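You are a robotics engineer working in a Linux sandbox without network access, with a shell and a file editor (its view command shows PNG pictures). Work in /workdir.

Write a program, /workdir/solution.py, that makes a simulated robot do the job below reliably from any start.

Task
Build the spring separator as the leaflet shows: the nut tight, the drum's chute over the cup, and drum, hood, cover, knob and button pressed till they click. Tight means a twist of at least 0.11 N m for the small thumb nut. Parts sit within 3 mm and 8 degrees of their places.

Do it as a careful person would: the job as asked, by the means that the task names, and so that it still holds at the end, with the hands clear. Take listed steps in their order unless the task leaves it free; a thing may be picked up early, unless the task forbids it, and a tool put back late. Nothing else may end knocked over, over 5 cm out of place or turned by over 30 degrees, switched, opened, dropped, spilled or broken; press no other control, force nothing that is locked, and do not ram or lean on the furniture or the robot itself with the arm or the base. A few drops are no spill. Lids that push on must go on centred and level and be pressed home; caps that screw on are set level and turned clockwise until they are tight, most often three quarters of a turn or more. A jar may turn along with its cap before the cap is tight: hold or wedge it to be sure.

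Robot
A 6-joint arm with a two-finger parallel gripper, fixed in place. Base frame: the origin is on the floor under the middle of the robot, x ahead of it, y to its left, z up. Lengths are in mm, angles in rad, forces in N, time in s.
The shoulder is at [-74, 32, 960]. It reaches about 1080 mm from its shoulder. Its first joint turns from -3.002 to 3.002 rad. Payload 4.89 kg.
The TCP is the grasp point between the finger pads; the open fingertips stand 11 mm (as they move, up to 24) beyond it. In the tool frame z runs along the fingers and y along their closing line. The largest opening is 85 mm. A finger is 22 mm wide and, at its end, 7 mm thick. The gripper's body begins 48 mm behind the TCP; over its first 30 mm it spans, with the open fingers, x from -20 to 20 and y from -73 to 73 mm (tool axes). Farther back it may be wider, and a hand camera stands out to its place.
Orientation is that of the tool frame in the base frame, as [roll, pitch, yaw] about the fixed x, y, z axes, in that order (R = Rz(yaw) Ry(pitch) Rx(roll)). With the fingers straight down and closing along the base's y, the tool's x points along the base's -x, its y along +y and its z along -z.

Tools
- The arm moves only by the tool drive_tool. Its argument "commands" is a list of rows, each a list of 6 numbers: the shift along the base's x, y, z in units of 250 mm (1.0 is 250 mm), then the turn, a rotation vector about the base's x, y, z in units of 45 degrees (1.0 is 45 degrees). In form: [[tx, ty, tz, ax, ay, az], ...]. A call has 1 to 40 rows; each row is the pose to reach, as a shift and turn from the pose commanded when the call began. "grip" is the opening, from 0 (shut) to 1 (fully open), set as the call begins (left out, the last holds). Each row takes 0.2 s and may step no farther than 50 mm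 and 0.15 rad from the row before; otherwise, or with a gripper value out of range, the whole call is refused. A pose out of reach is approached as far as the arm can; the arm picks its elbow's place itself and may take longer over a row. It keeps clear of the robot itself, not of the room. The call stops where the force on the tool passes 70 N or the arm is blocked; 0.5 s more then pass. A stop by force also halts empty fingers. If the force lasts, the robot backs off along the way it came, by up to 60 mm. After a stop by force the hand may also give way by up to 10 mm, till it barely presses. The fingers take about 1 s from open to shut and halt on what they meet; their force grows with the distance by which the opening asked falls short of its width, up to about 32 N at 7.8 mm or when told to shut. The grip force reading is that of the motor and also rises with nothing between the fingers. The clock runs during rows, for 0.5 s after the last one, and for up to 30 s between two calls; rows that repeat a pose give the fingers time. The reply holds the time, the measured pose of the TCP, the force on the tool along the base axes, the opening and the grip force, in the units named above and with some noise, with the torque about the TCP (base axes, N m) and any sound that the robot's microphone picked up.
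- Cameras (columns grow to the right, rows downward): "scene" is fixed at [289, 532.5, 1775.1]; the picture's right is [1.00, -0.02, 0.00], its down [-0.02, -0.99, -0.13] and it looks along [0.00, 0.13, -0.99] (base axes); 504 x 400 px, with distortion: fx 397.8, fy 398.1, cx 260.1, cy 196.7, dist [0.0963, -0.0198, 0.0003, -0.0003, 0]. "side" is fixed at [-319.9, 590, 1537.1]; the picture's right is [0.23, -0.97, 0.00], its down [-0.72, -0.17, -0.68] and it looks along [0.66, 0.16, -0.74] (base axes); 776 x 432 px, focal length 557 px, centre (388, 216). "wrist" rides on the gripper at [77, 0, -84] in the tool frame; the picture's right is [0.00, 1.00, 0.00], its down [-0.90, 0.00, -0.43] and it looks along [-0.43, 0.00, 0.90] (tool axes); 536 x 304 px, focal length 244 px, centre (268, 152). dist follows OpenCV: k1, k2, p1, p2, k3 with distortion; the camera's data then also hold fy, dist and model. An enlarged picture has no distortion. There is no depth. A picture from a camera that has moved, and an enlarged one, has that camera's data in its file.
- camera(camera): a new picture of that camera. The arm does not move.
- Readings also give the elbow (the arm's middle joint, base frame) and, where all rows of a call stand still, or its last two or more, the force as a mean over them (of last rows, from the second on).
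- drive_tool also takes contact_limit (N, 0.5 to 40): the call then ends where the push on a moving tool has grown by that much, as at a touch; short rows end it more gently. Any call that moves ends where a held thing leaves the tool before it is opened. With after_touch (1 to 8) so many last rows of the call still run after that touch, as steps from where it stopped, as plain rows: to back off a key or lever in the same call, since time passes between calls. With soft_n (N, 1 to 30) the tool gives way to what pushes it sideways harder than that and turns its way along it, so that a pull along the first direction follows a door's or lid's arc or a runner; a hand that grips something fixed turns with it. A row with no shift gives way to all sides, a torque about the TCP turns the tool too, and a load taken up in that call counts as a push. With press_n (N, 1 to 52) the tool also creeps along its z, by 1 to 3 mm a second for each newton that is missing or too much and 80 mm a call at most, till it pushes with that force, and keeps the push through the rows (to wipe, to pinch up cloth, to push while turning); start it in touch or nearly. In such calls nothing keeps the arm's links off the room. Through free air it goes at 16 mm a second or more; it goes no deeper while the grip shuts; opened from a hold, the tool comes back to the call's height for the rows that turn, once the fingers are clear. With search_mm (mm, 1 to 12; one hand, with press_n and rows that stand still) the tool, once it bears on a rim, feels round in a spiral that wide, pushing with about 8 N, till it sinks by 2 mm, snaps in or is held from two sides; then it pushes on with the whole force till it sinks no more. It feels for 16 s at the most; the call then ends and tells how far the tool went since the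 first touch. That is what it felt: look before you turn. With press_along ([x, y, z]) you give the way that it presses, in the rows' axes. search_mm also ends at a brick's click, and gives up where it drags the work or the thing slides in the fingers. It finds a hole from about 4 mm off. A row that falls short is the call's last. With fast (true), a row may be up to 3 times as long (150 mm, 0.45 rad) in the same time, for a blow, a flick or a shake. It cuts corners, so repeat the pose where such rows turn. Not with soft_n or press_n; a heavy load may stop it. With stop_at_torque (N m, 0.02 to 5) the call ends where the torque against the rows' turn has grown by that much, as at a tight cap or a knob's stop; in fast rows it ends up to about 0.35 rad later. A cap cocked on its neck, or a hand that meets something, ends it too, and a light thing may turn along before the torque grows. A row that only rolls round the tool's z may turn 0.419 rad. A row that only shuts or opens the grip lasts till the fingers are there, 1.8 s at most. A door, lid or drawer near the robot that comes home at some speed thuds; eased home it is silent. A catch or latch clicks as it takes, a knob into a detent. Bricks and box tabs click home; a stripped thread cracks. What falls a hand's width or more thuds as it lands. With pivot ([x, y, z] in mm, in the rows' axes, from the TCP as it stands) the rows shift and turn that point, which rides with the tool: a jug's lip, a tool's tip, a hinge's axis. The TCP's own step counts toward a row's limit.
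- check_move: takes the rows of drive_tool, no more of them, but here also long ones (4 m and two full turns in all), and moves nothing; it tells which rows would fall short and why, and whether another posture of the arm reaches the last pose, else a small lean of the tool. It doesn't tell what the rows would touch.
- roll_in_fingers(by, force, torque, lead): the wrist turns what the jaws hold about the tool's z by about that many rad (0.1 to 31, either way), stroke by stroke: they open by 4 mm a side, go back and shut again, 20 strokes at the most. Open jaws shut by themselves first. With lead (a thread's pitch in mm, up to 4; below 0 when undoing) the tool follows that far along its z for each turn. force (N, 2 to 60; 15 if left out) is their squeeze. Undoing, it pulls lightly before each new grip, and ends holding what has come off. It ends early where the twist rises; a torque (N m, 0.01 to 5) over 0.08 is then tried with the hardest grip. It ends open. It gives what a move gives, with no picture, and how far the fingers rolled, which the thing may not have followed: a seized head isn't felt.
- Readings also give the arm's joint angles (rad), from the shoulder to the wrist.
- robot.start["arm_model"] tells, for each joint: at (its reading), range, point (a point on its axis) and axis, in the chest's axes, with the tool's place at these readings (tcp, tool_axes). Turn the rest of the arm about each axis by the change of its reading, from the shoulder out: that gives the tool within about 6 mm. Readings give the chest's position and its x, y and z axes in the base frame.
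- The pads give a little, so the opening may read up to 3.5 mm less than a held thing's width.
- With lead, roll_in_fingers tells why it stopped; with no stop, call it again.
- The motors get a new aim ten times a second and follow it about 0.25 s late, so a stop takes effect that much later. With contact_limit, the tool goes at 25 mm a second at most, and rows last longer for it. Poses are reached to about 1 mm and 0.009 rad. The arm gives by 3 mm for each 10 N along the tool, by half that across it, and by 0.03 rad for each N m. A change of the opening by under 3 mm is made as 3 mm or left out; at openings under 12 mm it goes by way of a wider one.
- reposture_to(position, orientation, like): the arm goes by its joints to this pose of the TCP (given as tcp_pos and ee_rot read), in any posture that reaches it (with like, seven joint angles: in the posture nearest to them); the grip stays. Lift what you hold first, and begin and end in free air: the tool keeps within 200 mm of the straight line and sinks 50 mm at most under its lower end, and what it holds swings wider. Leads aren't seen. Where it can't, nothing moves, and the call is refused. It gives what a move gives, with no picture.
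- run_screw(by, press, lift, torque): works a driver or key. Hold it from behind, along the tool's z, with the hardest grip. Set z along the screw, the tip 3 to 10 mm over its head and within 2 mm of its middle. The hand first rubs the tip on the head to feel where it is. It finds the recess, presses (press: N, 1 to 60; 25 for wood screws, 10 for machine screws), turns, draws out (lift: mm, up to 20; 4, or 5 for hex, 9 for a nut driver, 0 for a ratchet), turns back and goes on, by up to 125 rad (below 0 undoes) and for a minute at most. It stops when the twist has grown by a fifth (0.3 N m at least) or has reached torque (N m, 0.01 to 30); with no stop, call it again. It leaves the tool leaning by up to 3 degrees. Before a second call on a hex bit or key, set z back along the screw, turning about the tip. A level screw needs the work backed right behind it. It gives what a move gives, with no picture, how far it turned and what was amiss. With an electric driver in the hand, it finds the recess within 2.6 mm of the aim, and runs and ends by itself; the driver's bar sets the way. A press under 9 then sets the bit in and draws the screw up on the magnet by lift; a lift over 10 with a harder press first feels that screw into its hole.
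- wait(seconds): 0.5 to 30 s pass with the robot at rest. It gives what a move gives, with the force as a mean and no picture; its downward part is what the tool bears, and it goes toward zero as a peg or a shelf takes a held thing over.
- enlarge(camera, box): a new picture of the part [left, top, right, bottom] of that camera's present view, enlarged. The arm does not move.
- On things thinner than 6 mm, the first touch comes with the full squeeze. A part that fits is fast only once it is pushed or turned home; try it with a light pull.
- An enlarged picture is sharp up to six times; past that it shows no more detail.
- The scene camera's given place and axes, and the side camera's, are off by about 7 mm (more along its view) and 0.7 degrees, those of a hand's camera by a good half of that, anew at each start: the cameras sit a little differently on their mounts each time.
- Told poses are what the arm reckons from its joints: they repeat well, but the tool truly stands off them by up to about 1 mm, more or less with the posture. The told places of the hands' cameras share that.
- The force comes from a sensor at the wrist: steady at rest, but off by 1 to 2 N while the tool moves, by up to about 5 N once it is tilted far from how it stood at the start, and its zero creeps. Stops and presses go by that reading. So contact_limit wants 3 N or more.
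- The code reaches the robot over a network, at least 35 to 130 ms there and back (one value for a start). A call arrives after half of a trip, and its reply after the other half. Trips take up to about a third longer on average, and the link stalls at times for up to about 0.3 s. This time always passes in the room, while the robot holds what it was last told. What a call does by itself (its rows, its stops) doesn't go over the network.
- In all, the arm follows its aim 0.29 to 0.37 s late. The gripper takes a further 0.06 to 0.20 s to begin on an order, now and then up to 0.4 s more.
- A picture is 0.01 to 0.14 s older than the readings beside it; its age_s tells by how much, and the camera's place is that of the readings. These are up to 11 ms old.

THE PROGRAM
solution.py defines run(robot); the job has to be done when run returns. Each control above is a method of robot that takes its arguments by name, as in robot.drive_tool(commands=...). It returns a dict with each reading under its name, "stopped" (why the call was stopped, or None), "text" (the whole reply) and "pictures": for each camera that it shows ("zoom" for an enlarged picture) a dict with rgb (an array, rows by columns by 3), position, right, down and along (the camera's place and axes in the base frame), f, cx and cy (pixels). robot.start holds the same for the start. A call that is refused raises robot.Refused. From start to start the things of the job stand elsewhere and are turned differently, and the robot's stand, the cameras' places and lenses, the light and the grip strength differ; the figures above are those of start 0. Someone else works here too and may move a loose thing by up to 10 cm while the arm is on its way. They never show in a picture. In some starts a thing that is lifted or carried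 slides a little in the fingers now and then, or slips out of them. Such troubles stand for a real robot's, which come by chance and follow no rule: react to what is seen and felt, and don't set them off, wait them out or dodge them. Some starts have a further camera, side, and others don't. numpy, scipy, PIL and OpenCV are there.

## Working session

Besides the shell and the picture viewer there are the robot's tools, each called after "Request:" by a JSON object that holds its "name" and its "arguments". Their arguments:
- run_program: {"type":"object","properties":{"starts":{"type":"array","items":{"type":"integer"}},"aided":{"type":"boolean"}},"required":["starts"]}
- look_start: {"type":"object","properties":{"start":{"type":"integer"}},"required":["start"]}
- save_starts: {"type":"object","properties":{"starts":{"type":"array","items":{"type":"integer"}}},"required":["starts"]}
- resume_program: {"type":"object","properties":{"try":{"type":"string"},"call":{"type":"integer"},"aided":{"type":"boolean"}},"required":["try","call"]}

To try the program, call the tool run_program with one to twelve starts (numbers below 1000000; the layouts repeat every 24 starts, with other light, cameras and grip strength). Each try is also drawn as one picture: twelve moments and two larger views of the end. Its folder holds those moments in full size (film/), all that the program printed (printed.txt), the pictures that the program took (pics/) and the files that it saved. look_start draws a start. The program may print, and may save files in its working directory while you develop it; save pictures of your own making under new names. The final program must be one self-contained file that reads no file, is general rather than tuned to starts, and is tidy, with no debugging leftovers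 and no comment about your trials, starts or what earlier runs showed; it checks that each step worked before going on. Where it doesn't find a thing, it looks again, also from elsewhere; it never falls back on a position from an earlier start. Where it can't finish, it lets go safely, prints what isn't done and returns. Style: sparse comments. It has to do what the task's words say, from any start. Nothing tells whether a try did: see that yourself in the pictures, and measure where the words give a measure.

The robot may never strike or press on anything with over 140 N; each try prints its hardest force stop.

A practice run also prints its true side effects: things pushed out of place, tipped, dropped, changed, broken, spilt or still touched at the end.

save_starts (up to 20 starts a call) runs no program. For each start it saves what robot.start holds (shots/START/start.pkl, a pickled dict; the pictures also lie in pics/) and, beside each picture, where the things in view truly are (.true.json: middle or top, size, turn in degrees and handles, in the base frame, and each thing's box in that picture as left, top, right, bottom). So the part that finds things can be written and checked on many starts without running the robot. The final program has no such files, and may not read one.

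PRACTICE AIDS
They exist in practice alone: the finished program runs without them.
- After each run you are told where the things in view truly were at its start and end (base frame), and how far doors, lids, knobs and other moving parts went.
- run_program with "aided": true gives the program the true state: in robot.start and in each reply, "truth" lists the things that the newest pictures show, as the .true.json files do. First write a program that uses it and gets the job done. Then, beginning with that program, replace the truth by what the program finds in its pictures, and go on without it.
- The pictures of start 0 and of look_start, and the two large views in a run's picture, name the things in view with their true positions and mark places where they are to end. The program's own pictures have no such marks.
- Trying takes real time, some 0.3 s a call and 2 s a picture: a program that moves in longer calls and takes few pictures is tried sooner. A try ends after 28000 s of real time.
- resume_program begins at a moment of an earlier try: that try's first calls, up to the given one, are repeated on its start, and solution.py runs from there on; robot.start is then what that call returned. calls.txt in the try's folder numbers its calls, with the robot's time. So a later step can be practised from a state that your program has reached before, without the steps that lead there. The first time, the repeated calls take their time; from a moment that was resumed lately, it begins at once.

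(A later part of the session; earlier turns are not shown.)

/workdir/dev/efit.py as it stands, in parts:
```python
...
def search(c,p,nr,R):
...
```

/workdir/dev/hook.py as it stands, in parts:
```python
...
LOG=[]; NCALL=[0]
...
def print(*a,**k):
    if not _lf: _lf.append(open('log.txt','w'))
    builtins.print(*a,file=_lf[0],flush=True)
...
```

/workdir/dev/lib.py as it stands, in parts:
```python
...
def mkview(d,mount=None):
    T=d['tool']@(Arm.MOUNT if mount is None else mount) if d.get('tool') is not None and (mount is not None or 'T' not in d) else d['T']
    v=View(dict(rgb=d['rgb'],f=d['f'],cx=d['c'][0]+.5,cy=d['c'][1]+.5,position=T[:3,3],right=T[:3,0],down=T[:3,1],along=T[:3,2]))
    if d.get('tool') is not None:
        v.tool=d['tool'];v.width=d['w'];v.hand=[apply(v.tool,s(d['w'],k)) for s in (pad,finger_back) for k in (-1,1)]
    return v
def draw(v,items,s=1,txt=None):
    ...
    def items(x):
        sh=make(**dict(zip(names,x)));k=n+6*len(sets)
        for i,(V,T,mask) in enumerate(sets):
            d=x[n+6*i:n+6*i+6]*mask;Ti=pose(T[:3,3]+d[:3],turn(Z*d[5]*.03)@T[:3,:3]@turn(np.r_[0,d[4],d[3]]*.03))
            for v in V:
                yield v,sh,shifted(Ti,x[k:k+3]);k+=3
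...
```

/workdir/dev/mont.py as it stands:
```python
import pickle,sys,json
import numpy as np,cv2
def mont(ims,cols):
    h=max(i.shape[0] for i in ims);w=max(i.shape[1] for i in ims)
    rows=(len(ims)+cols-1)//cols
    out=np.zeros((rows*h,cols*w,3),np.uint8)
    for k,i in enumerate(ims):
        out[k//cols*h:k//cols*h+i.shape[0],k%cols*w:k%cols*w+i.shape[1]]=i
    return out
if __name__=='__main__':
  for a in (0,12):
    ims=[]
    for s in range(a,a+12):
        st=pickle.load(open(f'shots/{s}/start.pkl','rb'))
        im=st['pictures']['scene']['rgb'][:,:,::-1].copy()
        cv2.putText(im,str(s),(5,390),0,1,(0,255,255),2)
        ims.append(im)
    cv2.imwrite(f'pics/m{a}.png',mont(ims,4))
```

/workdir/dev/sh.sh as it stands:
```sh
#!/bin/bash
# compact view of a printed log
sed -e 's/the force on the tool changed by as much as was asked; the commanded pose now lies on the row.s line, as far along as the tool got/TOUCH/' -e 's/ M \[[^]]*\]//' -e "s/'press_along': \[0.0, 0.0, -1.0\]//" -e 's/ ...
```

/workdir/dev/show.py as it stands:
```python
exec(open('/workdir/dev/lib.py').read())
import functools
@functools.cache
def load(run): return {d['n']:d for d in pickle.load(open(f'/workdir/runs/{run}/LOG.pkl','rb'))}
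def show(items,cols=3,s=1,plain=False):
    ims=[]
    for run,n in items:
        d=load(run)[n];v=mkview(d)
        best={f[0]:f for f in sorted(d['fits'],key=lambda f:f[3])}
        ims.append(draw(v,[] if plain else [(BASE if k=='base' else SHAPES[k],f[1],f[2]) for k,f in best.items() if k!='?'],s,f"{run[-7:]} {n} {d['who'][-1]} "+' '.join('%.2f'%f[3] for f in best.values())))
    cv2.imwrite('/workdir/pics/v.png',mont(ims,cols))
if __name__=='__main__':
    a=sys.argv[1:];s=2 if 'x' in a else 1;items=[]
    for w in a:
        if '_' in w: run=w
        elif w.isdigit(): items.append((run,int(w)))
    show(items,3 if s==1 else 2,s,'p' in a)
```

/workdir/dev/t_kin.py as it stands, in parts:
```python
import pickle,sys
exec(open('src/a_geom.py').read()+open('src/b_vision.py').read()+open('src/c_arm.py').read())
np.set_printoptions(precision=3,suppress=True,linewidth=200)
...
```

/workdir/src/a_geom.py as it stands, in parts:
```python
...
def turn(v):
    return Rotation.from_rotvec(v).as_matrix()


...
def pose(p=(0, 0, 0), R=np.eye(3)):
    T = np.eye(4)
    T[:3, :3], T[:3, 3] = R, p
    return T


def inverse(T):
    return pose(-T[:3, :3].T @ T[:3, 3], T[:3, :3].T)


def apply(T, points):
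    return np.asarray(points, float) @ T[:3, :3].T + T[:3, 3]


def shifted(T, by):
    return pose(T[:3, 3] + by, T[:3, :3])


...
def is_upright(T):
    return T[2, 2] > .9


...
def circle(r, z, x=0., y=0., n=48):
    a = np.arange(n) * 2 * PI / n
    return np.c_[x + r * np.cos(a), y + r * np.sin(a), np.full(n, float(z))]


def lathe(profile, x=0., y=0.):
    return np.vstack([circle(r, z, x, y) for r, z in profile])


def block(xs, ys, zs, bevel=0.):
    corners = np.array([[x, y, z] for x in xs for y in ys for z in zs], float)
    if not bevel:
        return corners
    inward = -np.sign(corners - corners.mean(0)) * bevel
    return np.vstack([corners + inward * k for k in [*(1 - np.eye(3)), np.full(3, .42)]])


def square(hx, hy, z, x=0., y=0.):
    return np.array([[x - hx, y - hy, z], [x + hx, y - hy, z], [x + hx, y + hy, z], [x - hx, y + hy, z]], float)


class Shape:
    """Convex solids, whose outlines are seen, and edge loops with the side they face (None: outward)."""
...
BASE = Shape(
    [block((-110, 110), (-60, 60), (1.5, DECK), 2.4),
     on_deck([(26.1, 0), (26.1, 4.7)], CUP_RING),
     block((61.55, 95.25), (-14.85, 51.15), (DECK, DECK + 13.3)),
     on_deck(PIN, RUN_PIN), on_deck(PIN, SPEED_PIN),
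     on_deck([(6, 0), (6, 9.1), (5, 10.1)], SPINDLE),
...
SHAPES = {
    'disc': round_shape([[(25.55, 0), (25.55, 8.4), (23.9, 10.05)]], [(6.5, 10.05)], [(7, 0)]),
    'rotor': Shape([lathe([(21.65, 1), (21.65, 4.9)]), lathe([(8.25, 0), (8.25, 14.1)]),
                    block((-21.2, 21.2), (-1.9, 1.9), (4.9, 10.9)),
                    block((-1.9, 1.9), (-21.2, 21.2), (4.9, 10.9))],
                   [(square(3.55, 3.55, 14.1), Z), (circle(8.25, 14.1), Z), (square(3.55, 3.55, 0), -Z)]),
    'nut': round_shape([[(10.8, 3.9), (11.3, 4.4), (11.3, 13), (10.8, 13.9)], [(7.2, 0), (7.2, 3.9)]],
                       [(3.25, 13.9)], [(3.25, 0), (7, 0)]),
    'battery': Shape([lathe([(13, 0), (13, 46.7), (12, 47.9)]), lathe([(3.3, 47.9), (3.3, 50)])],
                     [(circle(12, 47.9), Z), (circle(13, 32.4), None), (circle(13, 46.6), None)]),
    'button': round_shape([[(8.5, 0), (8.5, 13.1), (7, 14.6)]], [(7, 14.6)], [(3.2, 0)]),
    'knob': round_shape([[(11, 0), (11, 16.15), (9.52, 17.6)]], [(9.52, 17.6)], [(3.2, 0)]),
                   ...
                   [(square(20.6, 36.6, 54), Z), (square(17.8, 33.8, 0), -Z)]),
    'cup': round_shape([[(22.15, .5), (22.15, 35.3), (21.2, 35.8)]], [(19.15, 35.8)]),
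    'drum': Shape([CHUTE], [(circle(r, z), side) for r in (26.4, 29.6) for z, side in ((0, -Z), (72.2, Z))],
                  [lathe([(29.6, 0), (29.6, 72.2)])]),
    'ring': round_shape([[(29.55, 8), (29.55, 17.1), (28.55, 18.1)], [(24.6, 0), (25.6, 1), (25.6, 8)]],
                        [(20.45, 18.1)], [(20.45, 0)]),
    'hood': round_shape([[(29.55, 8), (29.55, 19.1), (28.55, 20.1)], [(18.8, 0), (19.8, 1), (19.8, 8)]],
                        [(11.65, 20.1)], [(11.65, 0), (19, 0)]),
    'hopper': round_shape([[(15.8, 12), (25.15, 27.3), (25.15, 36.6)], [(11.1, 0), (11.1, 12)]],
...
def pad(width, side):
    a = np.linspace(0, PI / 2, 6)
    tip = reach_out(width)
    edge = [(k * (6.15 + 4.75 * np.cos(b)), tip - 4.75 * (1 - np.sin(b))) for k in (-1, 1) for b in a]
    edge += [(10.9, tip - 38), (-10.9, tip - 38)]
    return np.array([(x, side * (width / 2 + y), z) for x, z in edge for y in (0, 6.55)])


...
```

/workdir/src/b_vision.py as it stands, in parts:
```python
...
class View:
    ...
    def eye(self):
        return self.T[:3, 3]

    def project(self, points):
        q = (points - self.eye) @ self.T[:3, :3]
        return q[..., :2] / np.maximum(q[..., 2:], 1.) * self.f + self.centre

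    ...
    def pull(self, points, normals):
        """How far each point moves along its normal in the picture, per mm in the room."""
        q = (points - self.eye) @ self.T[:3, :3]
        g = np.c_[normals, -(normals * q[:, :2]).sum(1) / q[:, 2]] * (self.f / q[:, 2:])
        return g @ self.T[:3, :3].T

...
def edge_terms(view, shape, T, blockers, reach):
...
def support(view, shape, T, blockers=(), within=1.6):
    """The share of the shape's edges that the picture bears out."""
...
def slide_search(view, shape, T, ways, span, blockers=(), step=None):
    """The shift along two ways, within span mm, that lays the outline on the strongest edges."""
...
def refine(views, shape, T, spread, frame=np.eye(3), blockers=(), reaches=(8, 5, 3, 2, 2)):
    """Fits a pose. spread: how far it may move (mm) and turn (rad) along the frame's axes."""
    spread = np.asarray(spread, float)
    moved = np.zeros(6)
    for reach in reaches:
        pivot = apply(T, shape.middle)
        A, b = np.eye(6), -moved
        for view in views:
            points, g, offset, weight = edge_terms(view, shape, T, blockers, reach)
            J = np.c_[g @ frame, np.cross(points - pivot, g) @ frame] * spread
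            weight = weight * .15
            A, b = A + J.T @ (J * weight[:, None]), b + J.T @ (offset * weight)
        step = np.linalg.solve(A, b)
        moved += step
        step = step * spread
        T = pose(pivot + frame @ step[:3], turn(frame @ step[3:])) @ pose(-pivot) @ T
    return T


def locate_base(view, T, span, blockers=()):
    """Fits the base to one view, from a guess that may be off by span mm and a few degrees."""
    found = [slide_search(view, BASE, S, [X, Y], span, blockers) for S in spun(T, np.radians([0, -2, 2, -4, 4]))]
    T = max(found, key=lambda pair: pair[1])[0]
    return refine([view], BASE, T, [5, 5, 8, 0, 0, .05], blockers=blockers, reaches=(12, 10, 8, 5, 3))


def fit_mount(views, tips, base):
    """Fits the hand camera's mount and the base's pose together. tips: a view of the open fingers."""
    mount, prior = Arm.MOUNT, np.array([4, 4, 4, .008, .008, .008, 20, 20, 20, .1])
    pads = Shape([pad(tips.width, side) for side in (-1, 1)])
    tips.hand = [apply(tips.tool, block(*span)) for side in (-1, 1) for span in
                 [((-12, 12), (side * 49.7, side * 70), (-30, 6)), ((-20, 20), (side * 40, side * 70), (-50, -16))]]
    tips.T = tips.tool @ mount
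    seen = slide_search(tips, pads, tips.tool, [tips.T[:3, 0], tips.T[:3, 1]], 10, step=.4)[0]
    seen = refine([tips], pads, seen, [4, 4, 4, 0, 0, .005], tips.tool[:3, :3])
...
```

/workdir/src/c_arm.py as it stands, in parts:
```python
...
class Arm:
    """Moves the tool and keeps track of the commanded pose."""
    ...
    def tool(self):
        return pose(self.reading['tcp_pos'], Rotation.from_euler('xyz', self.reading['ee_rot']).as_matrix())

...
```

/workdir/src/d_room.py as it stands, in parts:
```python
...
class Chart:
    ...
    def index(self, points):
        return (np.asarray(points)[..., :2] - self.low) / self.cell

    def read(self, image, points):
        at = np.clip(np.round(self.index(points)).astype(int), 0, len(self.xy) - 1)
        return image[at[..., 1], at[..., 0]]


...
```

```bash
cd /workdir && grep -H "^mount" runs/01[34]_*/log.txt | sed 's/runs.//;s/.log.txt//'; for s in 1 3 13 14 15 17; do echo == $s; grep -h "inspect" runs/014_start$s/log.txt | awk '{printf "%s:%s ", $3, $(NF-4)}' | tr -d ']' | cut -c1-420; echo; grep -h "^lower" runs/014_start$s/log.txt | grep True | sed -E "s/lower \('([a-z ]*)'.*\[(.*)\].*/\1 \2;/" | tr '\n' ' '; echo; done
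```

```text
013_start10:mount [ 79.11  -0.22 -88.  ] [259.62 761.21 739.02]
013_start4:mount [ 73.39   1.02 -83.98] [205.2  744.68 739.12]
013_start8:mount [ 75.34   2.46 -83.44] [198.08 689.42 739.64]
013_start9:mount [ 82.78  -0.52 -84.96] [131.3  672.55 739.04]
014_start1:mount [ 78.13  -1.   -84.77] [329.37 804.85 742.71]
014_start12:mount [ 76.79   0.3  -83.22] [671.18 452.71 739.53]
014_start13:mount [ 76.36  -5.7  -84.65] [268.09 715.35 739.19]
014_start14:mount [ 75.28  -1.38 -87.61] [305.24 694.52 738.84]
014_start15:mount [ 78.33  -0.27 -84.26] [745.9    3.57 739.55]
014_start16:mount [ 74.41   2.51 -83.07] [ 527.25 -469.63  738.68]
014_start17:mount [ 72.91  -0.74 -83.85] [628.51 342.44 739.71]
014_start3:mount [ 79.4    3.04 -86.68] [204.01 745.63 739.53]
014_start6:mount [ 78.62  -2.05 -85.9 ] [611.12 442.71 739.23]
== 1
disc:741.98 disc:742.66 rotor:743.28 rotor:744.47 nut:740.99 nut:742.19 battery:741.91 battery:742.64 battery:742.91 battery:743.02 battery:741.16 battery:742.61 button:742.63 button:742.67 knob:742.75 knob:742.68 cover:763.68 cover:763.41 cover:762.54 cover:762.45 cover:742.82 cover:743.16 cup:743.48 cup:743.77 drum:770.93 drum:771.34 drum:742.34 drum:742.47 ring:742.42 ring:742.67 hood:742.47 hood:742.83 hopper:742

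disc  0.17, -0.11; rotor 1.5 , 1.23; nut 0.03, 5.21; rear battery 0.29, 1.29; front battery 0.14, 0.35; button 0.38, 1.99; knob 0.06, 1.87; cover 0.12, 2.44; cup 0.18, 1.21; drum 0.25, 1.94; ring 0.09, 0.04; hood 0.29, 1.49; hopper 0.71, 0.18; 
== 3
disc:739.59 disc:739.45 rotor:741.02 rotor:741.32 nut:739.87 nut:739.96 battery:740.34 battery:740.07 battery:740.35 battery:740.21 button:739.95 button:739.78 knob:739.78 knob:739.32 cover:760.94 cover:760.77 cover:760.83 cover:760.79 cover:739.31 cover:739.96 cup:740.47 cup:740.46 drum: drum:769.15 drum:768.99 drum:768.49 drum:739.19 drum:738.97 ring:739.47 ring:739.39 hood:739.36 hood: hopper:739.89 hopper:739.92 

disc 0.1 , 0.46; rotor 1.49, 1.56; nut 0.41, 7.16; rear battery 0.45, 0.49; front battery 0.34, 0.64; button 0.09, 1.7 ; knob 0.41, 1.34; cover 0.25, 2.08; cup 0.51, 1.31; drum 0.2 , 1.72; ring 0.1 , 0.36; hood 0.61, 1.86; hopper 0.35, 0.84; 
== 13
disc:738.99 disc:738.79 rotor:741.01 rotor:740.83 nut:739.48 nut:739.43 battery:739.99 battery:739.56 battery:739.88 battery:740.02 button:739.61 button: knob:739.59 knob: cover:760.26 cover:759.96 cover:760.16 cover:759.82 cover:739.33 cover:739.42 cup:740.01 cup: drum:768.62 drum:768.65 drum:738.62 drum:738.91 ring:739.15 ring:739.26 hood:738.94 hood:738.72 hopper:739.02 hopper:739.09 

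disc 0.45, 0.72; rotor 0.65, 1.64; nut 0.45, 6.52; rear battery 0.39, 1.17; front battery 0.49, 0.91; button 0.5 , 1.89; knob 0.05, 1.68; cover 0.52, 2.39; cup 0.25, 1.12; drum 0.28, 1.91; ring 0.28, 0.23; hood 0.47, 1.17; hopper 0.69, 0.68; 
== 14
disc:738.93 disc:738.94 rotor:740.67 rotor:740.78 nut:739.99 nut:739.77 battery:739.95 battery:740.01 battery:739.34 battery:739.58 battery:739.37 battery:739.74 button:738.93 button:739.17 knob:738.59 knob:738.52 cover: cover:760.01 cover:739.17 cover:739.56 cup:739.73 cup:739.83 drum:768.74 drum:769.05 drum:738.64 drum:738.69 ring:739.04 ring:739.01 hood:738.62 hood:738.69 hopper:739.09 hopper:739.15 

disc 0.35, 1.12; rotor 1.03, 1.41; nut 0.37, 6.76; rear battery 0.25, 0.89; front battery 0.07, 0.5 ; button 0.11, 1.72; knob 0.3 , 1.14; cover 0.22, 2.16; cup 0.37, 1.3 ; drum 0.12, 2.08; ring 0.22, 0.99; hood 0.25, 2.28; hopper 0.29, 0.76; 
== 15
disc:739.36 disc:739.29 rotor:741.32 rotor:741.31 nut:740.09 nut:740.43 battery: battery:740.12 battery:740.05 battery: button:739.85 button:739.94 knob:740.09 knob:739.72 cover:760.63 cover:760.74 cover: cover:739.96 cup:740.48 cup: drum:769.08 drum:769.62 drum:739.03 drum:738.79 ring:739.57 ring:739.67 hood:739.59 hood:739.52 hopper:739.84 hopper:739.73 

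disc  0.3 , -0.05; rotor 1.16, 1.69; nut 0.27, 7.15; rear battery 0.09, 0.49; front battery 0.21, 0.3 ; button 0.42, 1.86; knob 0.14, 1.72; cover 1.02, 1.7 ; cup 0.25, 2.04; drum 0.42, 1.44; ring 0.31, 0.53; hood 0.61, 1.95; hopper 0.38, 0.94; 
== 17
disc:739.32 disc:739.38 rotor:741.56 rotor:741.34 nut:739.62 nut:739.77 battery: battery:740.08 battery:740.25 battery:740.08 button:740.07 button:740.13 knob:739.93 knob:739.81 cover:761.04 cover: cover:761.14 cover:760.73 cover:760.58 cover:739.54 cover:740.07 cup:740.65 cup:740.66 drum:739.18 drum:739.17 ring:739.69 ring:739.64 hood: hood:739.54 hopper: hopper:739.64 

disc 0.45, 0.47; rotor 1.98, 1.63; nut 0.22, 6.35; rear battery 0.4 , 0.74; front battery 0.22, 0.77; button 0.24, 2.13; knob 0.33, 1.91; cover 0.43, 1.97; cup 0.33, 1.36; drum 0.28, 1.91; ring 0.1 , 0.41; hood 0.29, 1.76; hopper 0.13, 0.58; 
```

```bash
cd /workdir && grep -E "rotor" runs/014_start17/log.txt | cut -c1-150; dev/sh.sh runs/014_start17/log.txt | grep -B1 -A1 "since the first" | cut -c1-220 | head; python dev/show.py 014_start17 49 52 57 x
```

```text
next_move ('rotor', 'home', 4.2, 43, 'lean', 0, 0, 'q6', array([ 0.63, -0.26]), array([593.6 , 393.32])) cpu 0.2
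  @49 inspect rotor support 1.00 [441.96 307.65 741.56] yaw -13.4 tilt 0.0
next_move ('rotor', 'home', 4.1, 43, 'lean', 0, 0, 'q6', array([ 0.63, -0.26]), array([593.6 , 393.32])) cpu 0.2
  @52 inspect rotor support 1.00 [441.83 307.66 741.34] yaw -13.4 tilt 0.0
  @57 check_hold rotor support 0.99 [602.9  401.46 847.38] yaw 39.6 tilt 0.1
hold rotor shift [-0.02  0.25  0.04] turn [ 0.03  0.01 -0.18]
lower ('rotor', np.False_, array([ 0.74, 25.86])) cpu 0.0
  @66 check_hold rotor support 0.98 [602.7  400.98 847.2 ] yaw 39.3 tilt 0.0
hold rotor shift [-0.01  0.03  0.02] turn [ 0.03  0.03 -0.11]
lower ('rotor', True, array([1.98, 1.63])) cpu 0.1
  @79 check_base rotor support 0.96 [591.9  392.56 792.87] yaw 39.4 tilt 0.2
confirm ('rotor', True, array([-0.76, -1.34,  1.44])) cpu 0.2
   miss rad/tan/z [-0.52  0.13 27.73] rot [-1.62 -3.05 -2.35]
  #73 t=83 2 {'press_n': 8, , 'search_mm': 2.5} [591.7, 392.2, 818.9] F [0.0, -0.2, 1.9] w 42.8 28.9 the tool went since the first touch: [-1.4, -0.4, -13.4] stopped in row 2: it sank and bears again, or is held from two
  #74 t=84 2 {'press_n': 2, } [591.7, 392.2, 818.9] F [0.0, 0.2, 2.7] w 42.8 28.9
```

View /workdir/pics/v.png

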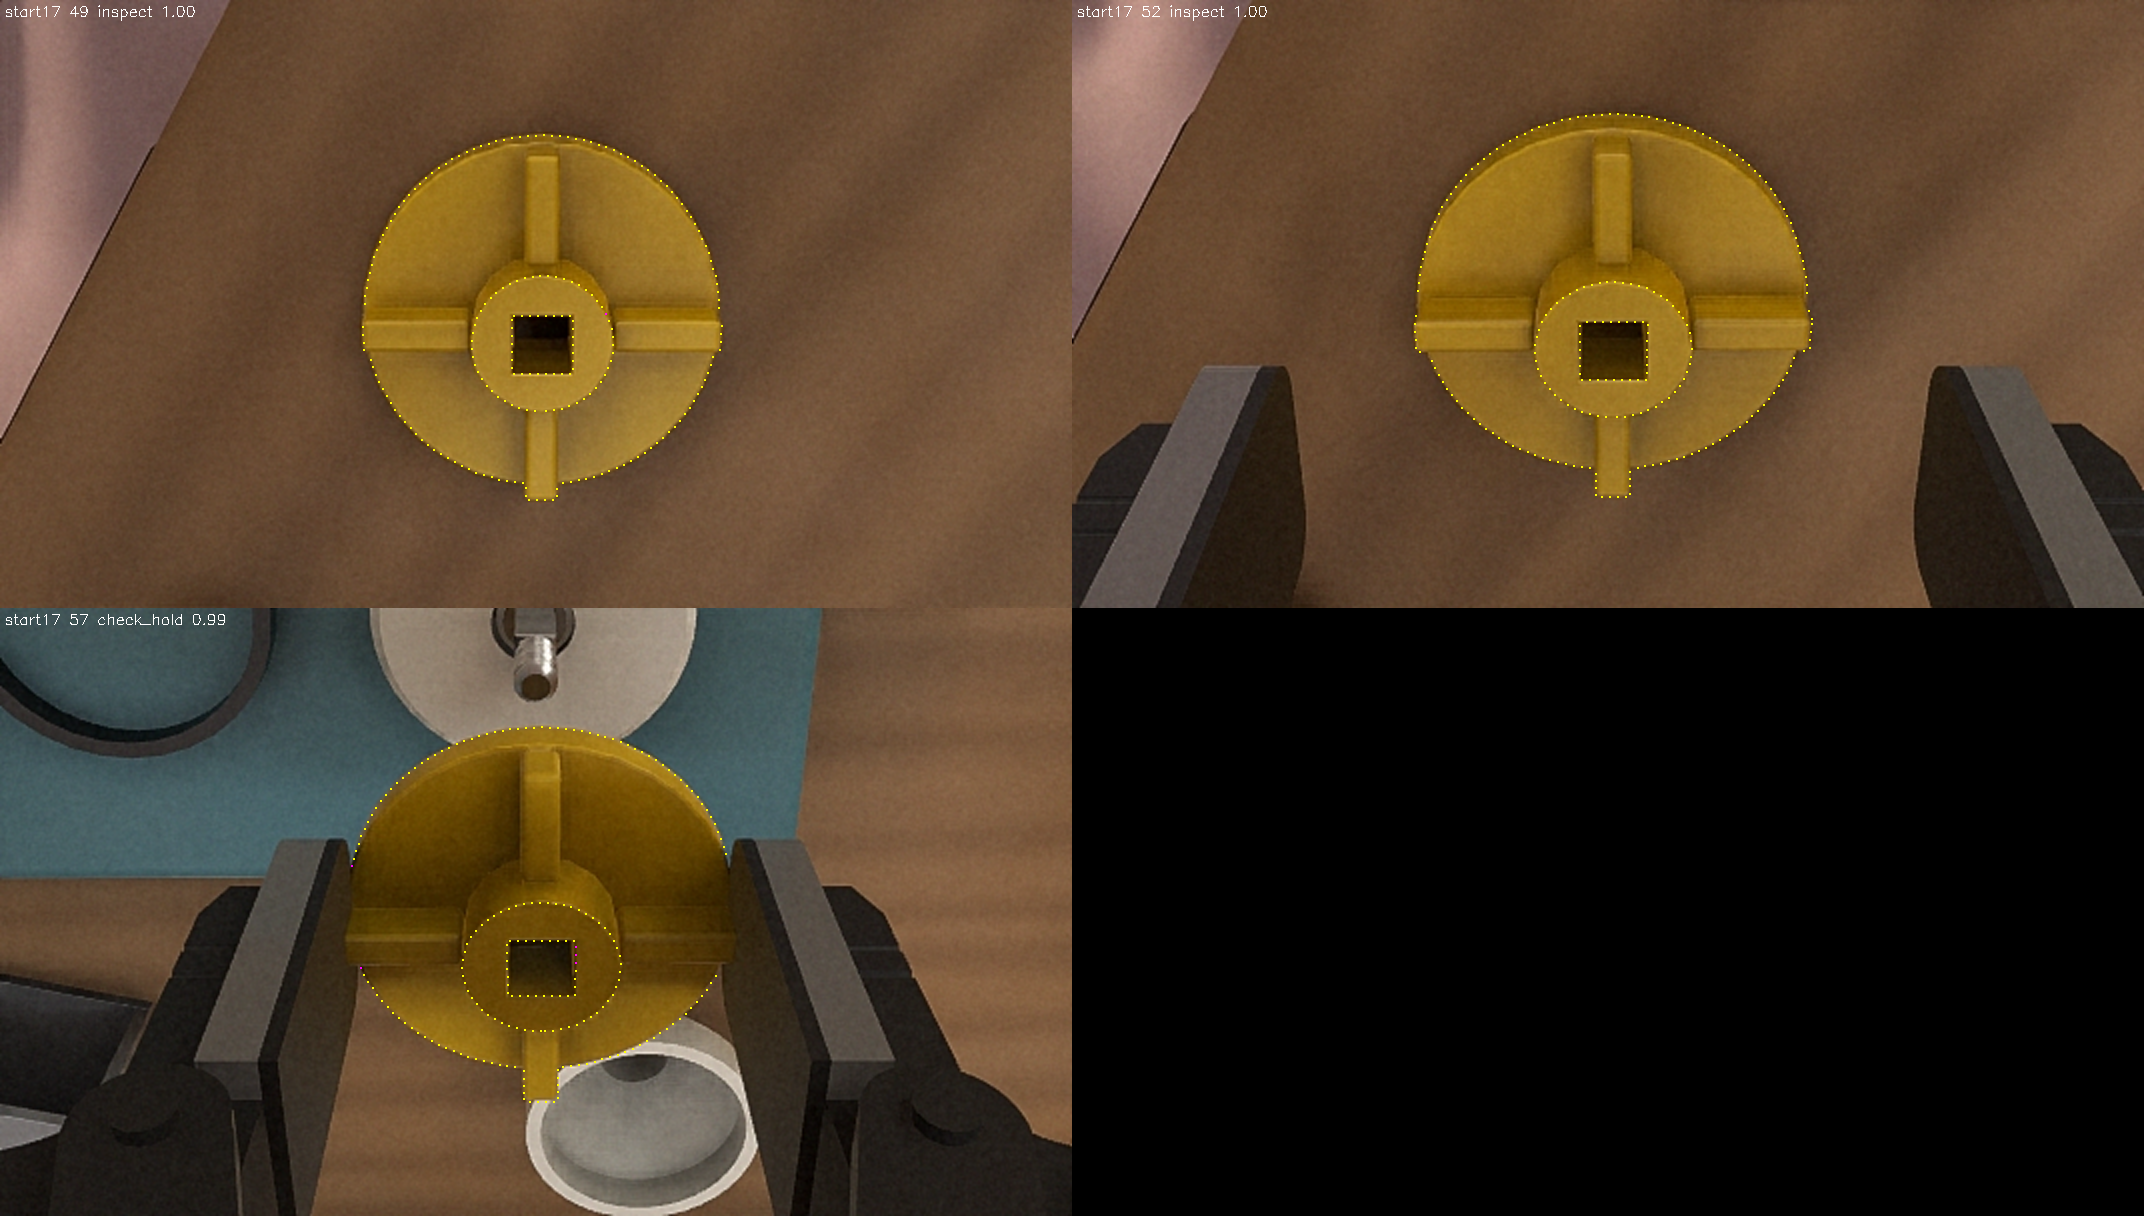

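```bash
cd /workdir && cat > dev/t_scale.py <<'E'
exec(open('/workdir/dev/lib.py').read())
import re,collections
res=collections.defaultdict(list)
for run in sorted(glob.glob('/workdir/runs/01[34]_*')):
    m=re.search(r'^mount \[.*?\] \[(.*?)\]',open(run+'/log.txt').read(),re.M)
    if not m: continue
    L=pickle.load(open(run+'/LOG.pkl','rb'))
    zb=np.median([f[1][2,3] for d in L for f in d['fits'] if f[0]=='base' and d['who'][-1]=='check_base'])
    for d in L:
        if d['who'][-1]!='inspect' or not d['fits']: continue
        k,T,bl,s=d['fits'][-1]
        if s<.8: continue
        v=mkview(d);sh=SHAPES[k]
        T2=refine([v],sh,T,[5,5,8,0,0,.05],blockers=bl,reaches=(4,3,2,2))
        low=apply(T2,sh.points)[:,2].min()
        res[k,is_upright(T)].append((v.eye[2]-apply(T,sh.middle)[2],low-zb))
for k,r in res.items():
    r=np.array(r);near=r[:,0]<np.median(r[:,0])
    print(k,len(r),'near d %.0f dz %.2f±%.2f'%(r[near,0].mean(),np.median(r[near,1]),r[near,1].std()),' far d %.0f dz %.2f±%.2f'%(r[~near,0].mean(),np.median(r[~near,1]),r[~near,1].std()))
E
python dev/t_scale.py; grep -n "calibra" runs/014_start1/log.txt; python dev/show.py 014_start1 14 16 18 19 p
```

```text
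('disc', np.True_) 26 near d 130 dz -0.38±0.24  far d 182 dz -0.49±0.18
('nut', np.True_) 23 near d 131 dz 0.53±0.26  far d 175 dz 0.02±0.65
('battery', np.True_) 49 near d 146 dz 0.45±0.28  far d 197 dz 0.90±0.42
('button', np.True_) 24 near d 131 dz 0.37±0.29  far d 174 dz 0.62±0.23
('knob', np.True_) 21 near d 131 dz -0.27±0.30  far d 177 dz -0.12±0.30
('cover', np.False_) 29 near d 89 dz -0.09±0.56  far d 196 dz -0.03±0.22
('cover', np.True_) 24 near d 149 dz 0.27±0.19  far d 217 dz -0.11±0.21
('drum', np.False_) 14 near d 92 dz -0.00±0.74  far d 186 dz -0.37±0.34
('drum', np.True_) 20 near d 156 dz -0.47±0.19  far d 230 dz -0.68±0.12
('ring', np.True_) 22 near d 129 dz -0.13±0.16  far d 188 dz -0.13±0.17
('hood', np.True_) 20 near d 130 dz -0.26±0.10  far d 189 dz -0.35±0.11
('hopper', np.True_) 20 near d 134 dz 0.03±0.15  far d 191 dz -0.09±0.19
('rotor', np.True_) 24 near d 133 dz 1.63±0.11  far d 179 dz 2.07±0.12
('cup', np.True_) 17 near d 140 dz 1.31±0.11  far d 194 dz 1.43±0.15
6:  @14 calibrate base support 0.96 [329.37 804.85 742.71] yaw -8.4 tilt 0.0
7:  @16 calibrate base support 0.97 [329.37 804.85 742.71] yaw -8.4 tilt 0.0
8:  @19 calibrate base support 0.89 [329.37 804.85 742.71] yaw -8.4 tilt 0.0Traceback (most recent call last):
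  File "/workdir/dev/show.py", line 17, in <module>
    show(items,3 if s==1 else 2,s,'p' in a)
    ~~~~^^^^^^^^^^^^^^^^^^^^^^^^^^^^^^^^^^^
  File "/workdir/dev/show.py", line 8, in show
    d=load(run)[n];v=mkview(d)
      ~~~~~~~~~^^^
KeyError: 18
```

```bash
cd /workdir && python - <<'E'
s=open('src/a_geom.py').read()
def rep(a,b):
    global s
    assert a in s,a
    s=s.replace(a,b)
rep("""lathe([(21.65, 1), (21.65, 4.9)]), lathe([(8.25, 0), (8.25, 14.1)]),
                    block((-21.2, 21.2), (-1.9, 1.9), (4.9, 10.9)),
                    block((-1.9, 1.9), (-21.2, 21.2), (4.9, 10.9))],
                   [(square(3.55, 3.55, 14.1), Z), (circle(8.25, 14.1), Z), (square(3.55, 3.55, 0), -Z)]""",
"""lathe([(21.9, 1), (21.9, 5)]), lathe([(8.35, 0), (8.35, 14.25)]),
                    block((-21.45, 21.45), (-1.92, 1.92), (5, 11)),
                    block((-1.92, 1.92), (-21.45, 21.45), (5, 11))],
                   [(square(3.6, 3.6, 14.25), Z), (circle(8.35, 14.25), Z), (square(3.6, 3.6, 0), -Z)]""")
rep("[[(22.15, .5), (22.15, 35.3), (21.2, 35.8)]], [(19.15, 35.8)]","[[(22.33, .5), (22.33, 35.5), (21.4, 36)]], [(19.3, 36)]")
rep("[[(25.55, 0), (25.55, 8.4), (23.9, 10.05)]]","[[(25.5, 0), (25.5, 8.4), (23.85, 10)]]")
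rep("[(6.5, 10.05)]","[(6.5, 10)]")
rep("[(10.8, 3.9), (11.3, 4.4), (11.3, 13), (10.8, 13.9)], [(7.2, 0), (7.2, 3.9)]],\n                       [(3.25, 13.9)]","[(10.85, 4), (11.35, 4.5), (11.35, 13), (10.85, 14)], [(7.2, 0), (7.2, 4)]],\n                       [(3.25, 14)]")
rep("lathe([(13, 0), (13, 46.7), (12, 47.9)]), lathe([(3.3, 47.9), (3.3, 50)])],\n                     [(circle(12, 47.9), Z)","lathe([(13.03, 0), (13.03, 46.9), (12.03, 48.1)]), lathe([(3.3, 48.1), (3.3, 50)])],\n                     [(circle(12.03, 48.1), Z)")
rep("for r in (26.4, 29.6) for z, side in ((0, -Z), (72.2, Z))],\n                  [lathe([(29.6, 0), (29.6, 72.2)])]","for r in (26.33, 29.52) for z, side in ((0, -Z), (72, Z))],\n                  [lathe([(29.52, 0), (29.52, 72)])]")
rep("[[(29.55, 8), (29.55, 19.1), (28.55, 20.1)]","[[(29.5, 8), (29.5, 19.05), (28.5, 20.05)]")
rep("[(11.65, 20.1)]","[(11.63, 20.05)]")
rep("[[(8.5, 0), (8.5, 13.1), (7, 14.6)]]","[[(8.53, 0), (8.53, 13.1), (7, 14.6)]]")
open('src/a_geom.py','w').write(s)
E
cat > dev/t_cal.py <<'E'
exec(open('/workdir/dev/lib.py').read())
ims=[]
for run in sys.argv[1:]:
    L=[d for d in pickle.load(open(f'/workdir/runs/{run}/LOG.pkl','rb')) if d['who'][-1]=='calibrate'][:4]
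    V=[mkview(d) for d in L];B=L[0]['fits'][0][1]
    mount,base,q=fit_mount(V[:3],V[3],shifted(B,Z*(740-B[2,3])))
    pads=Shape([pad(V[3].width,side) for side in (-1,1)])
    print(run,mount[:3,3],np.degrees(Rotation.from_matrix((inverse(Arm.MOUNT)@mount)[:3,:3]).as_rotvec()),base[:3,3],q,V[3].width,support(V[3],pads,V[3].tool))
    ims.append(draw(V[3],[(pads,V[3].tool)],2,run))
cv2.imwrite('/workdir/pics/v.png',mont(ims,2))
E
python dev/t_cal.py 014_start1 014_start3 014_start13 014_start17; python - <<'E'
import pickle
for n in (0,1,3):
    s=pickle.load(open(f'/workdir/shots/{n}/start.pkl','rb'));w=s['pictures']['wrist'];print({k:v for k,v in w.items() if k!='rgb'})
E
```

```text
014_start1 [ 78.14  -1.   -84.81] [ 0.2   0.03 -0.04] [329.37 804.86 742.75] 0.8903743315508021 85.2 0.36904761904761907
014_start3 [ 79.4    3.04 -86.68] [ 0.4   0.18 -0.04] [204.01 745.63 739.53] 0.9272237196765498 85.2 0.9876543209876543
014_start13 [ 76.36  -5.7  -84.65] [-0.34 -0.21 -0.13] [268.09 715.35 739.19] 0.8989071038251366 85.3 1.0
014_start17 [ 72.91  -0.74 -83.85] [0.05 0.02 0.04] [628.51 342.44 739.71] 0.9427792915531336 85.2 0.9651162790697675
{'position': array([ -50.5,  441.3, 1117.6]), 'right': array([ 4.0e-04,  1.0e+00, -1.2e-03]), 'down': array([9.024e-01, 2.000e-04, 4.307e-01]), 'along': array([ 0.4307, -0.0013, -0.9024]), 'f': 243.8, 'cx': 268.0, 'cy': 152.0, 'age_s': 0.118}
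{'position': array([ 506.4,  254.3, 1116.5]), 'right': array([ 0.0018,  1.    , -0.0029]), 'down': array([ 9.016e-01, -3.000e-04,  4.327e-01]), 'along': array([ 0.4327, -0.0034, -0.9016]), 'f': 243.8, 'cx': 268.0, 'cy': 152.0, 'age_s': 0.086}
{'position': array([ 224.8,  377.4, 1110.9]), 'right': array([-0.0012,  1.    ,  0.0024]), 'down': array([ 0.9026, -0.    ,  0.4305]), 'along': array([ 0.4306,  0.0026, -0.9026]), 'f': 243.8, 'cx': 268.0, 'cy': 152.0, 'age_s': 0.047}
```

View /workdir/pics/v.png

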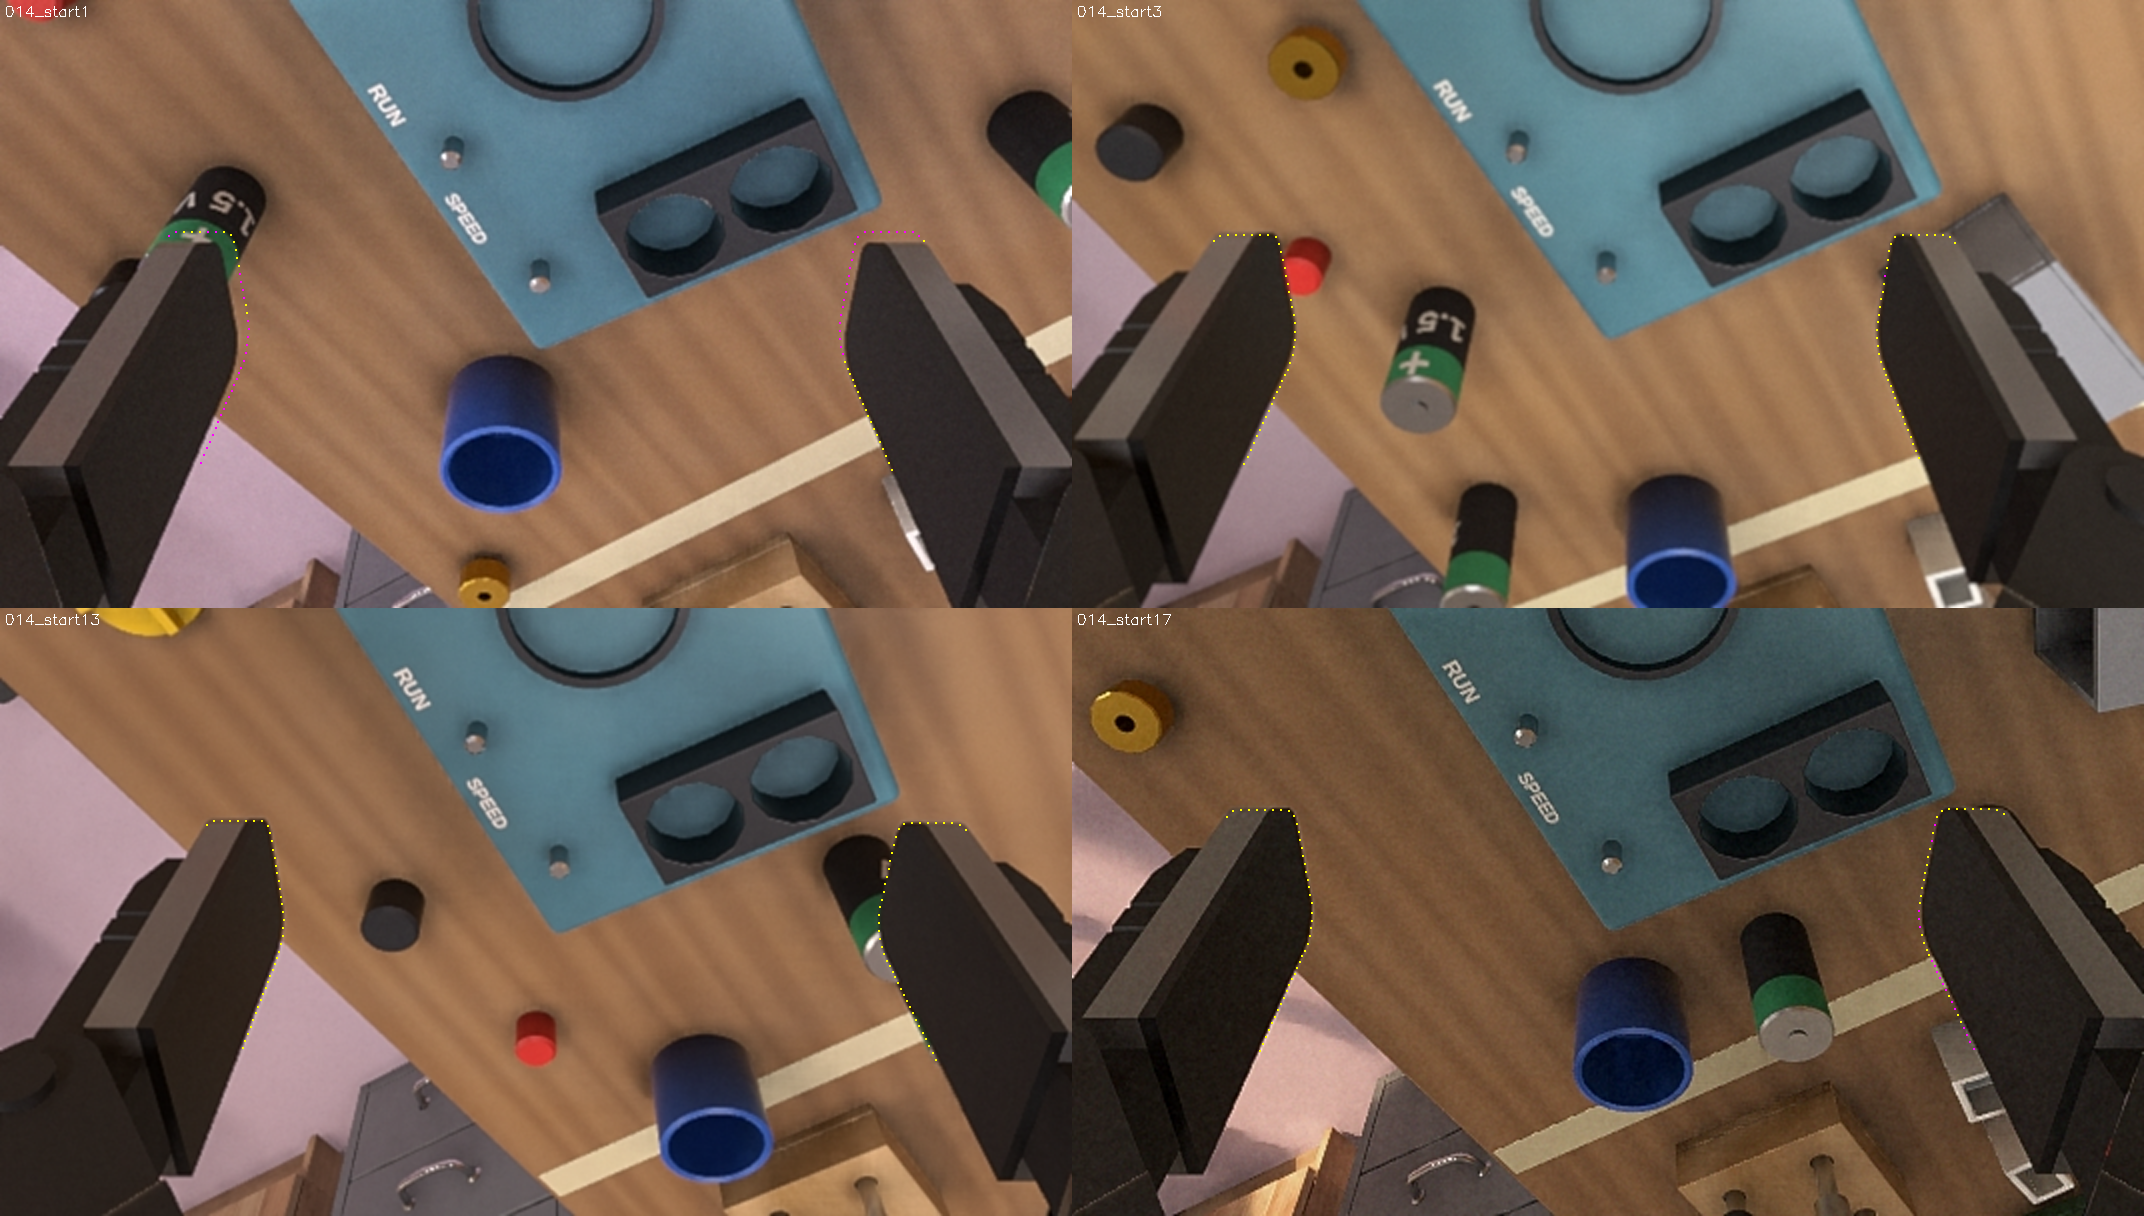

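```bash
cd /workdir && python - <<'E'
s=open('src/b_vision.py').read()
i=s.index('def fit_mount')
s=s[:i]+'''def mount_step(mount, base, sightings):
    """One step of the joint fit of camera mount and base. sightings: (view, on the base?, edge terms)."""
    prior = np.array([4, 4, 4, .008, .008, .008, 20, 20, 20, .1])
    off = inverse(Arm.MOUNT) @ mount
    A = np.diag(prior ** -2.)
    b = -np.r_[off[:3, 3], Rotation.from_matrix(off[:3, :3]).as_rotvec(), np.zeros(4)] / prior ** 2
    for view, on_base, (points, g, offset, weight) in sightings:
        R = view.T[:3, :3]
        J = np.c_[-g @ R, -np.cross(points - view.eye, g) @ R,
                  g * on_base, np.cross(points - base[:3, 3], g)[:, 2] * on_base]
        weight = weight * (.15 if on_base else .04)
        A, b = A + J.T @ (J * weight[:, None]), b + J.T @ (offset * weight)
    step = np.linalg.solve(A, b)
    mount = mount @ pose(step[:3], turn(step[3:6]))
    for view, _, _ in sightings:
        view.T = view.tool @ mount
    return mount, pose(base[:3, 3] + step[6:9], turn(Z * step[9]) @ base[:3, :3])


def point_terms(view, points, uv):
    """Like edge_terms, for points whose places in the picture are known."""
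    twice = np.repeat(points, 2, 0)
    g = view.pull(twice, np.tile(np.eye(2), (len(points), 1)))
    return twice, g, (uv - view.project(points)).ravel(), np.ones(len(twice))


def fit_mount(views, tips, base):
    """Fits the hand camera's mount and the base's pose together. tips: a view of the open fingers."""
    mount, body, marks = Arm.MOUNT, BASE.solids[0], []
    for view in views:
        view.T = view.tool @ mount
        base = locate_base(view, base, 30)
        marks.append(view.project(apply(base, body)))
    for reach in (0, 0, 6, 4, 3):
        mount, base = mount_step(mount, base, [
            (view, 1, edge_terms(view, BASE, base, (), reach) if reach else point_terms(view, apply(base, body), uv))
            for view, uv in zip(views, marks)])
    # Rolling the hand tells all but the camera's height, which the fingertips give.
    pads = Shape([pad(tips.width, side) for side in (-1, 1)])
    tips.hand = [apply(tips.tool, block(*span)) for side in (-1, 1) for span in
                 [((-12, 12), (side * 49.7, side * 70), (-30, 6)), ((-20, 20), (side * 40, side * 70), (-50, -16))]]
    tips.T = tips.tool @ mount
    lift = slide_search(tips, pads, tips.tool, [tips.tool[:3, 2], tips.tool[:3, 0] / 15], 14, step=.4)[0]
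    lift = (inverse(tips.tool) @ lift)[2, 3]
    mount, base = shifted(mount, -Z * lift), shifted(base, Z * lift)
    for view in [tips, *views]:
        view.T = view.tool @ mount
    for reach in (4, 3, 2, 2):
        mount, base = mount_step(mount, base, [(tips, 0, edge_terms(tips, pads, tips.tool, (), reach))] + [
            (view, 1, edge_terms(view, BASE, base, (), reach)) for view in views])
    return mount, base, min(support(tips, pads, tips.tool), *(support(view, BASE, base) for view in views))
'''
open('src/b_vision.py','w').write(s)
E
python dev/t_cal.py $(ls runs | grep -E "^014|013_start(4|8|9|10)$" | grep -v start7)
```

```text
013_start10 [ 79.13  -0.19 -87.98] [0.07 0.23 0.06] [259.61 761.22 739.  ] 0.9645776566757494 85.2 1.0
013_start4 [ 73.82   0.86 -84.12] [-0.05 -0.48 -0.22] [205.19 744.67 739.38] 0.6395348837209303 85.2 0.6395348837209303
013_start8 [ 75.39   2.46 -83.46] [ 0.21  0.1  -0.04] [198.08 689.42 739.66] 0.9243243243243243 85.2 1.0
013_start9 [ 82.89  -0.56 -84.94] [-0.1   0.37  0.35] [131.29 672.55 739.06] 0.9264305177111717 85.2 0.9878048780487805
014_start1 [ 77.96  -0.83 -82.39] [ 0.24 -0.02 -0.05] [329.37 804.86 740.28] 0.5977011494252874 85.2 0.5977011494252874
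014_start12 [ 76.82   0.28 -83.21] [ 0.09 -0.11 -0.05] [671.18 452.71 739.53] 0.9324324324324325 85.2 1.0
014_start13 [ 76.37  -5.7  -84.64] [-0.34 -0.21 -0.13] [268.09 715.35 739.19] 0.8989071038251366 85.3 1.0
014_start14 [ 75.39  -1.39 -87.49] [-0.11 -0.3  -0.06] [305.24 694.52 738.76] 0.9202127659574468 85.1 0.975609756097561
014_start15 [ 78.34  -0.27 -84.25] [ 0.03 -0.22  0.  ] [745.9    3.57 739.55] 0.9689265536723164 85.3 1.0
014_start16 [ 74.4    2.36 -82.81] [ 0.19  0.03 -0.09] [ 527.26 -469.63  738.4 ] 0.7386363636363636 85.1 0.7386363636363636
014_start17 [ 73.07  -0.64 -83.95] [0.01 0.   0.02] [628.51 342.44 739.87] 0.5977011494252874 85.2 0.5977011494252874
014_start3 [ 79.44   3.06 -86.67] [ 0.39  0.18 -0.04] [204.01 745.63 739.53] 0.9272237196765498 85.2 0.9876543209876543
014_start6 [ 78.65  -2.05 -85.89] [ 0.22 -0.09 -0.01] [611.12 442.72 739.23] 0.9065934065934066 85.1 1.0
```

```bash
cd /workdir && python - <<'E'
s=open('src/b_vision.py').read()
i=s.index("    lift = slide_search(tips")
s=s[:i]+'''    axes = tips.tool[:3, :3]
    found = [slide_search(tips, pads, shifted(tips.tool, axes[:, 1] * y), [axes[:, 2], axes[:, 0] / 12], 14, step=.4)
             for y in (-.6, 0, .6)]
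    seen = refine([tips], pads, max(found, key=lambda pair: pair[1])[0], [1, 1, 2, 0, 0, .004], axes, reaches=(4, 3, 2, 2))
    quality, corners = support(tips, pads, seen), pads.points[::8]
    marks = tips.project(apply(seen, corners))
    for reach in (6, 3, 2):
        lift = mount[2, 3]
        mount, base = mount_step(mount, base, [(tips, 0, point_terms(tips, apply(tips.tool, corners), marks))] + [
            (view, 1, edge_terms(view, BASE, base, (), reach)) for view in views])
    return mount, base, min(quality, *(support(view, BASE, base) for view in views))
'''
s=s.replace("        lift = mount[2, 3]\n","").replace("weight = weight * (.15 if on_base else .04)","weight = weight * .15")
open('src/b_vision.py','w').write(s)
E
python dev/t_cal.py $(ls runs | grep -E "^014|013_start(4|8|9|10)$" | grep -v start7)
```

```text
013_start10 [ 79.11  -0.15 -88.19] [0.08 0.23 0.04] [259.61 761.22 739.21] 0.9618528610354223 85.2 1.0
013_start4 [ 73.08   1.33 -83.88] [ 0.13 -0.58 -0.31] [205.18 744.67 738.92] 0.9320652173913043 85.2 1.0
013_start8 [ 75.37   2.56 -83.46] [ 0.21  0.08 -0.01] [198.08 689.42 739.66] 0.927027027027027 85.2 1.0
013_start9 [ 82.75  -0.69 -85.09] [-0.06  0.4   0.28] [131.29 672.56 739.16] 0.9320652173913043 85.2 1.0
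014_start1 [ 77.49  -0.24 -81.96] [ 0.36 -0.16 -0.02] [329.35 804.86 739.69] 0.8877005347593583 85.2 1.0
014_start12 [ 76.81   0.45 -83.2 ] [ 0.1  -0.15 -0.02] [671.17 452.71 739.52] 0.9351351351351351 85.2 1.0
014_start13 [ 76.33  -5.64 -84.69] [-0.33 -0.24 -0.08] [268.09 715.35 739.22] 0.9016393442622951 85.3 1.0
014_start14 [ 75.26  -1.26 -87.66] [-0.08 -0.33 -0.07] [305.23 694.52 738.87] 0.9202127659574468 85.1 0.9634146341463414
014_start15 [ 78.38  -0.29 -84.28] [ 0.02 -0.21 -0.04] [745.9    3.57 739.58] 0.968 85.3 1.0
014_start16 [ 74.06   2.42 -82.87] [ 0.28  0.   -0.02] [ 527.26 -469.62  738.35] 0.8895027624309392 85.1 0.9886363636363636
014_start17 [ 72.69  -0.9  -83.66] [0.1  0.06 0.02] [628.51 342.44 739.45] 0.9509536784741145 85.2 0.9655172413793104
014_start3 [ 79.35   3.14 -86.79] [ 0.41  0.16 -0.02] [204.01 745.63 739.62] 0.9245283018867925 85.2 0.9876543209876543
014_start6 [ 78.7   -1.98 -85.96] [ 0.21 -0.11  0.01] [611.12 442.72 739.3 ] 0.9065934065934066 85.1 1.0
```

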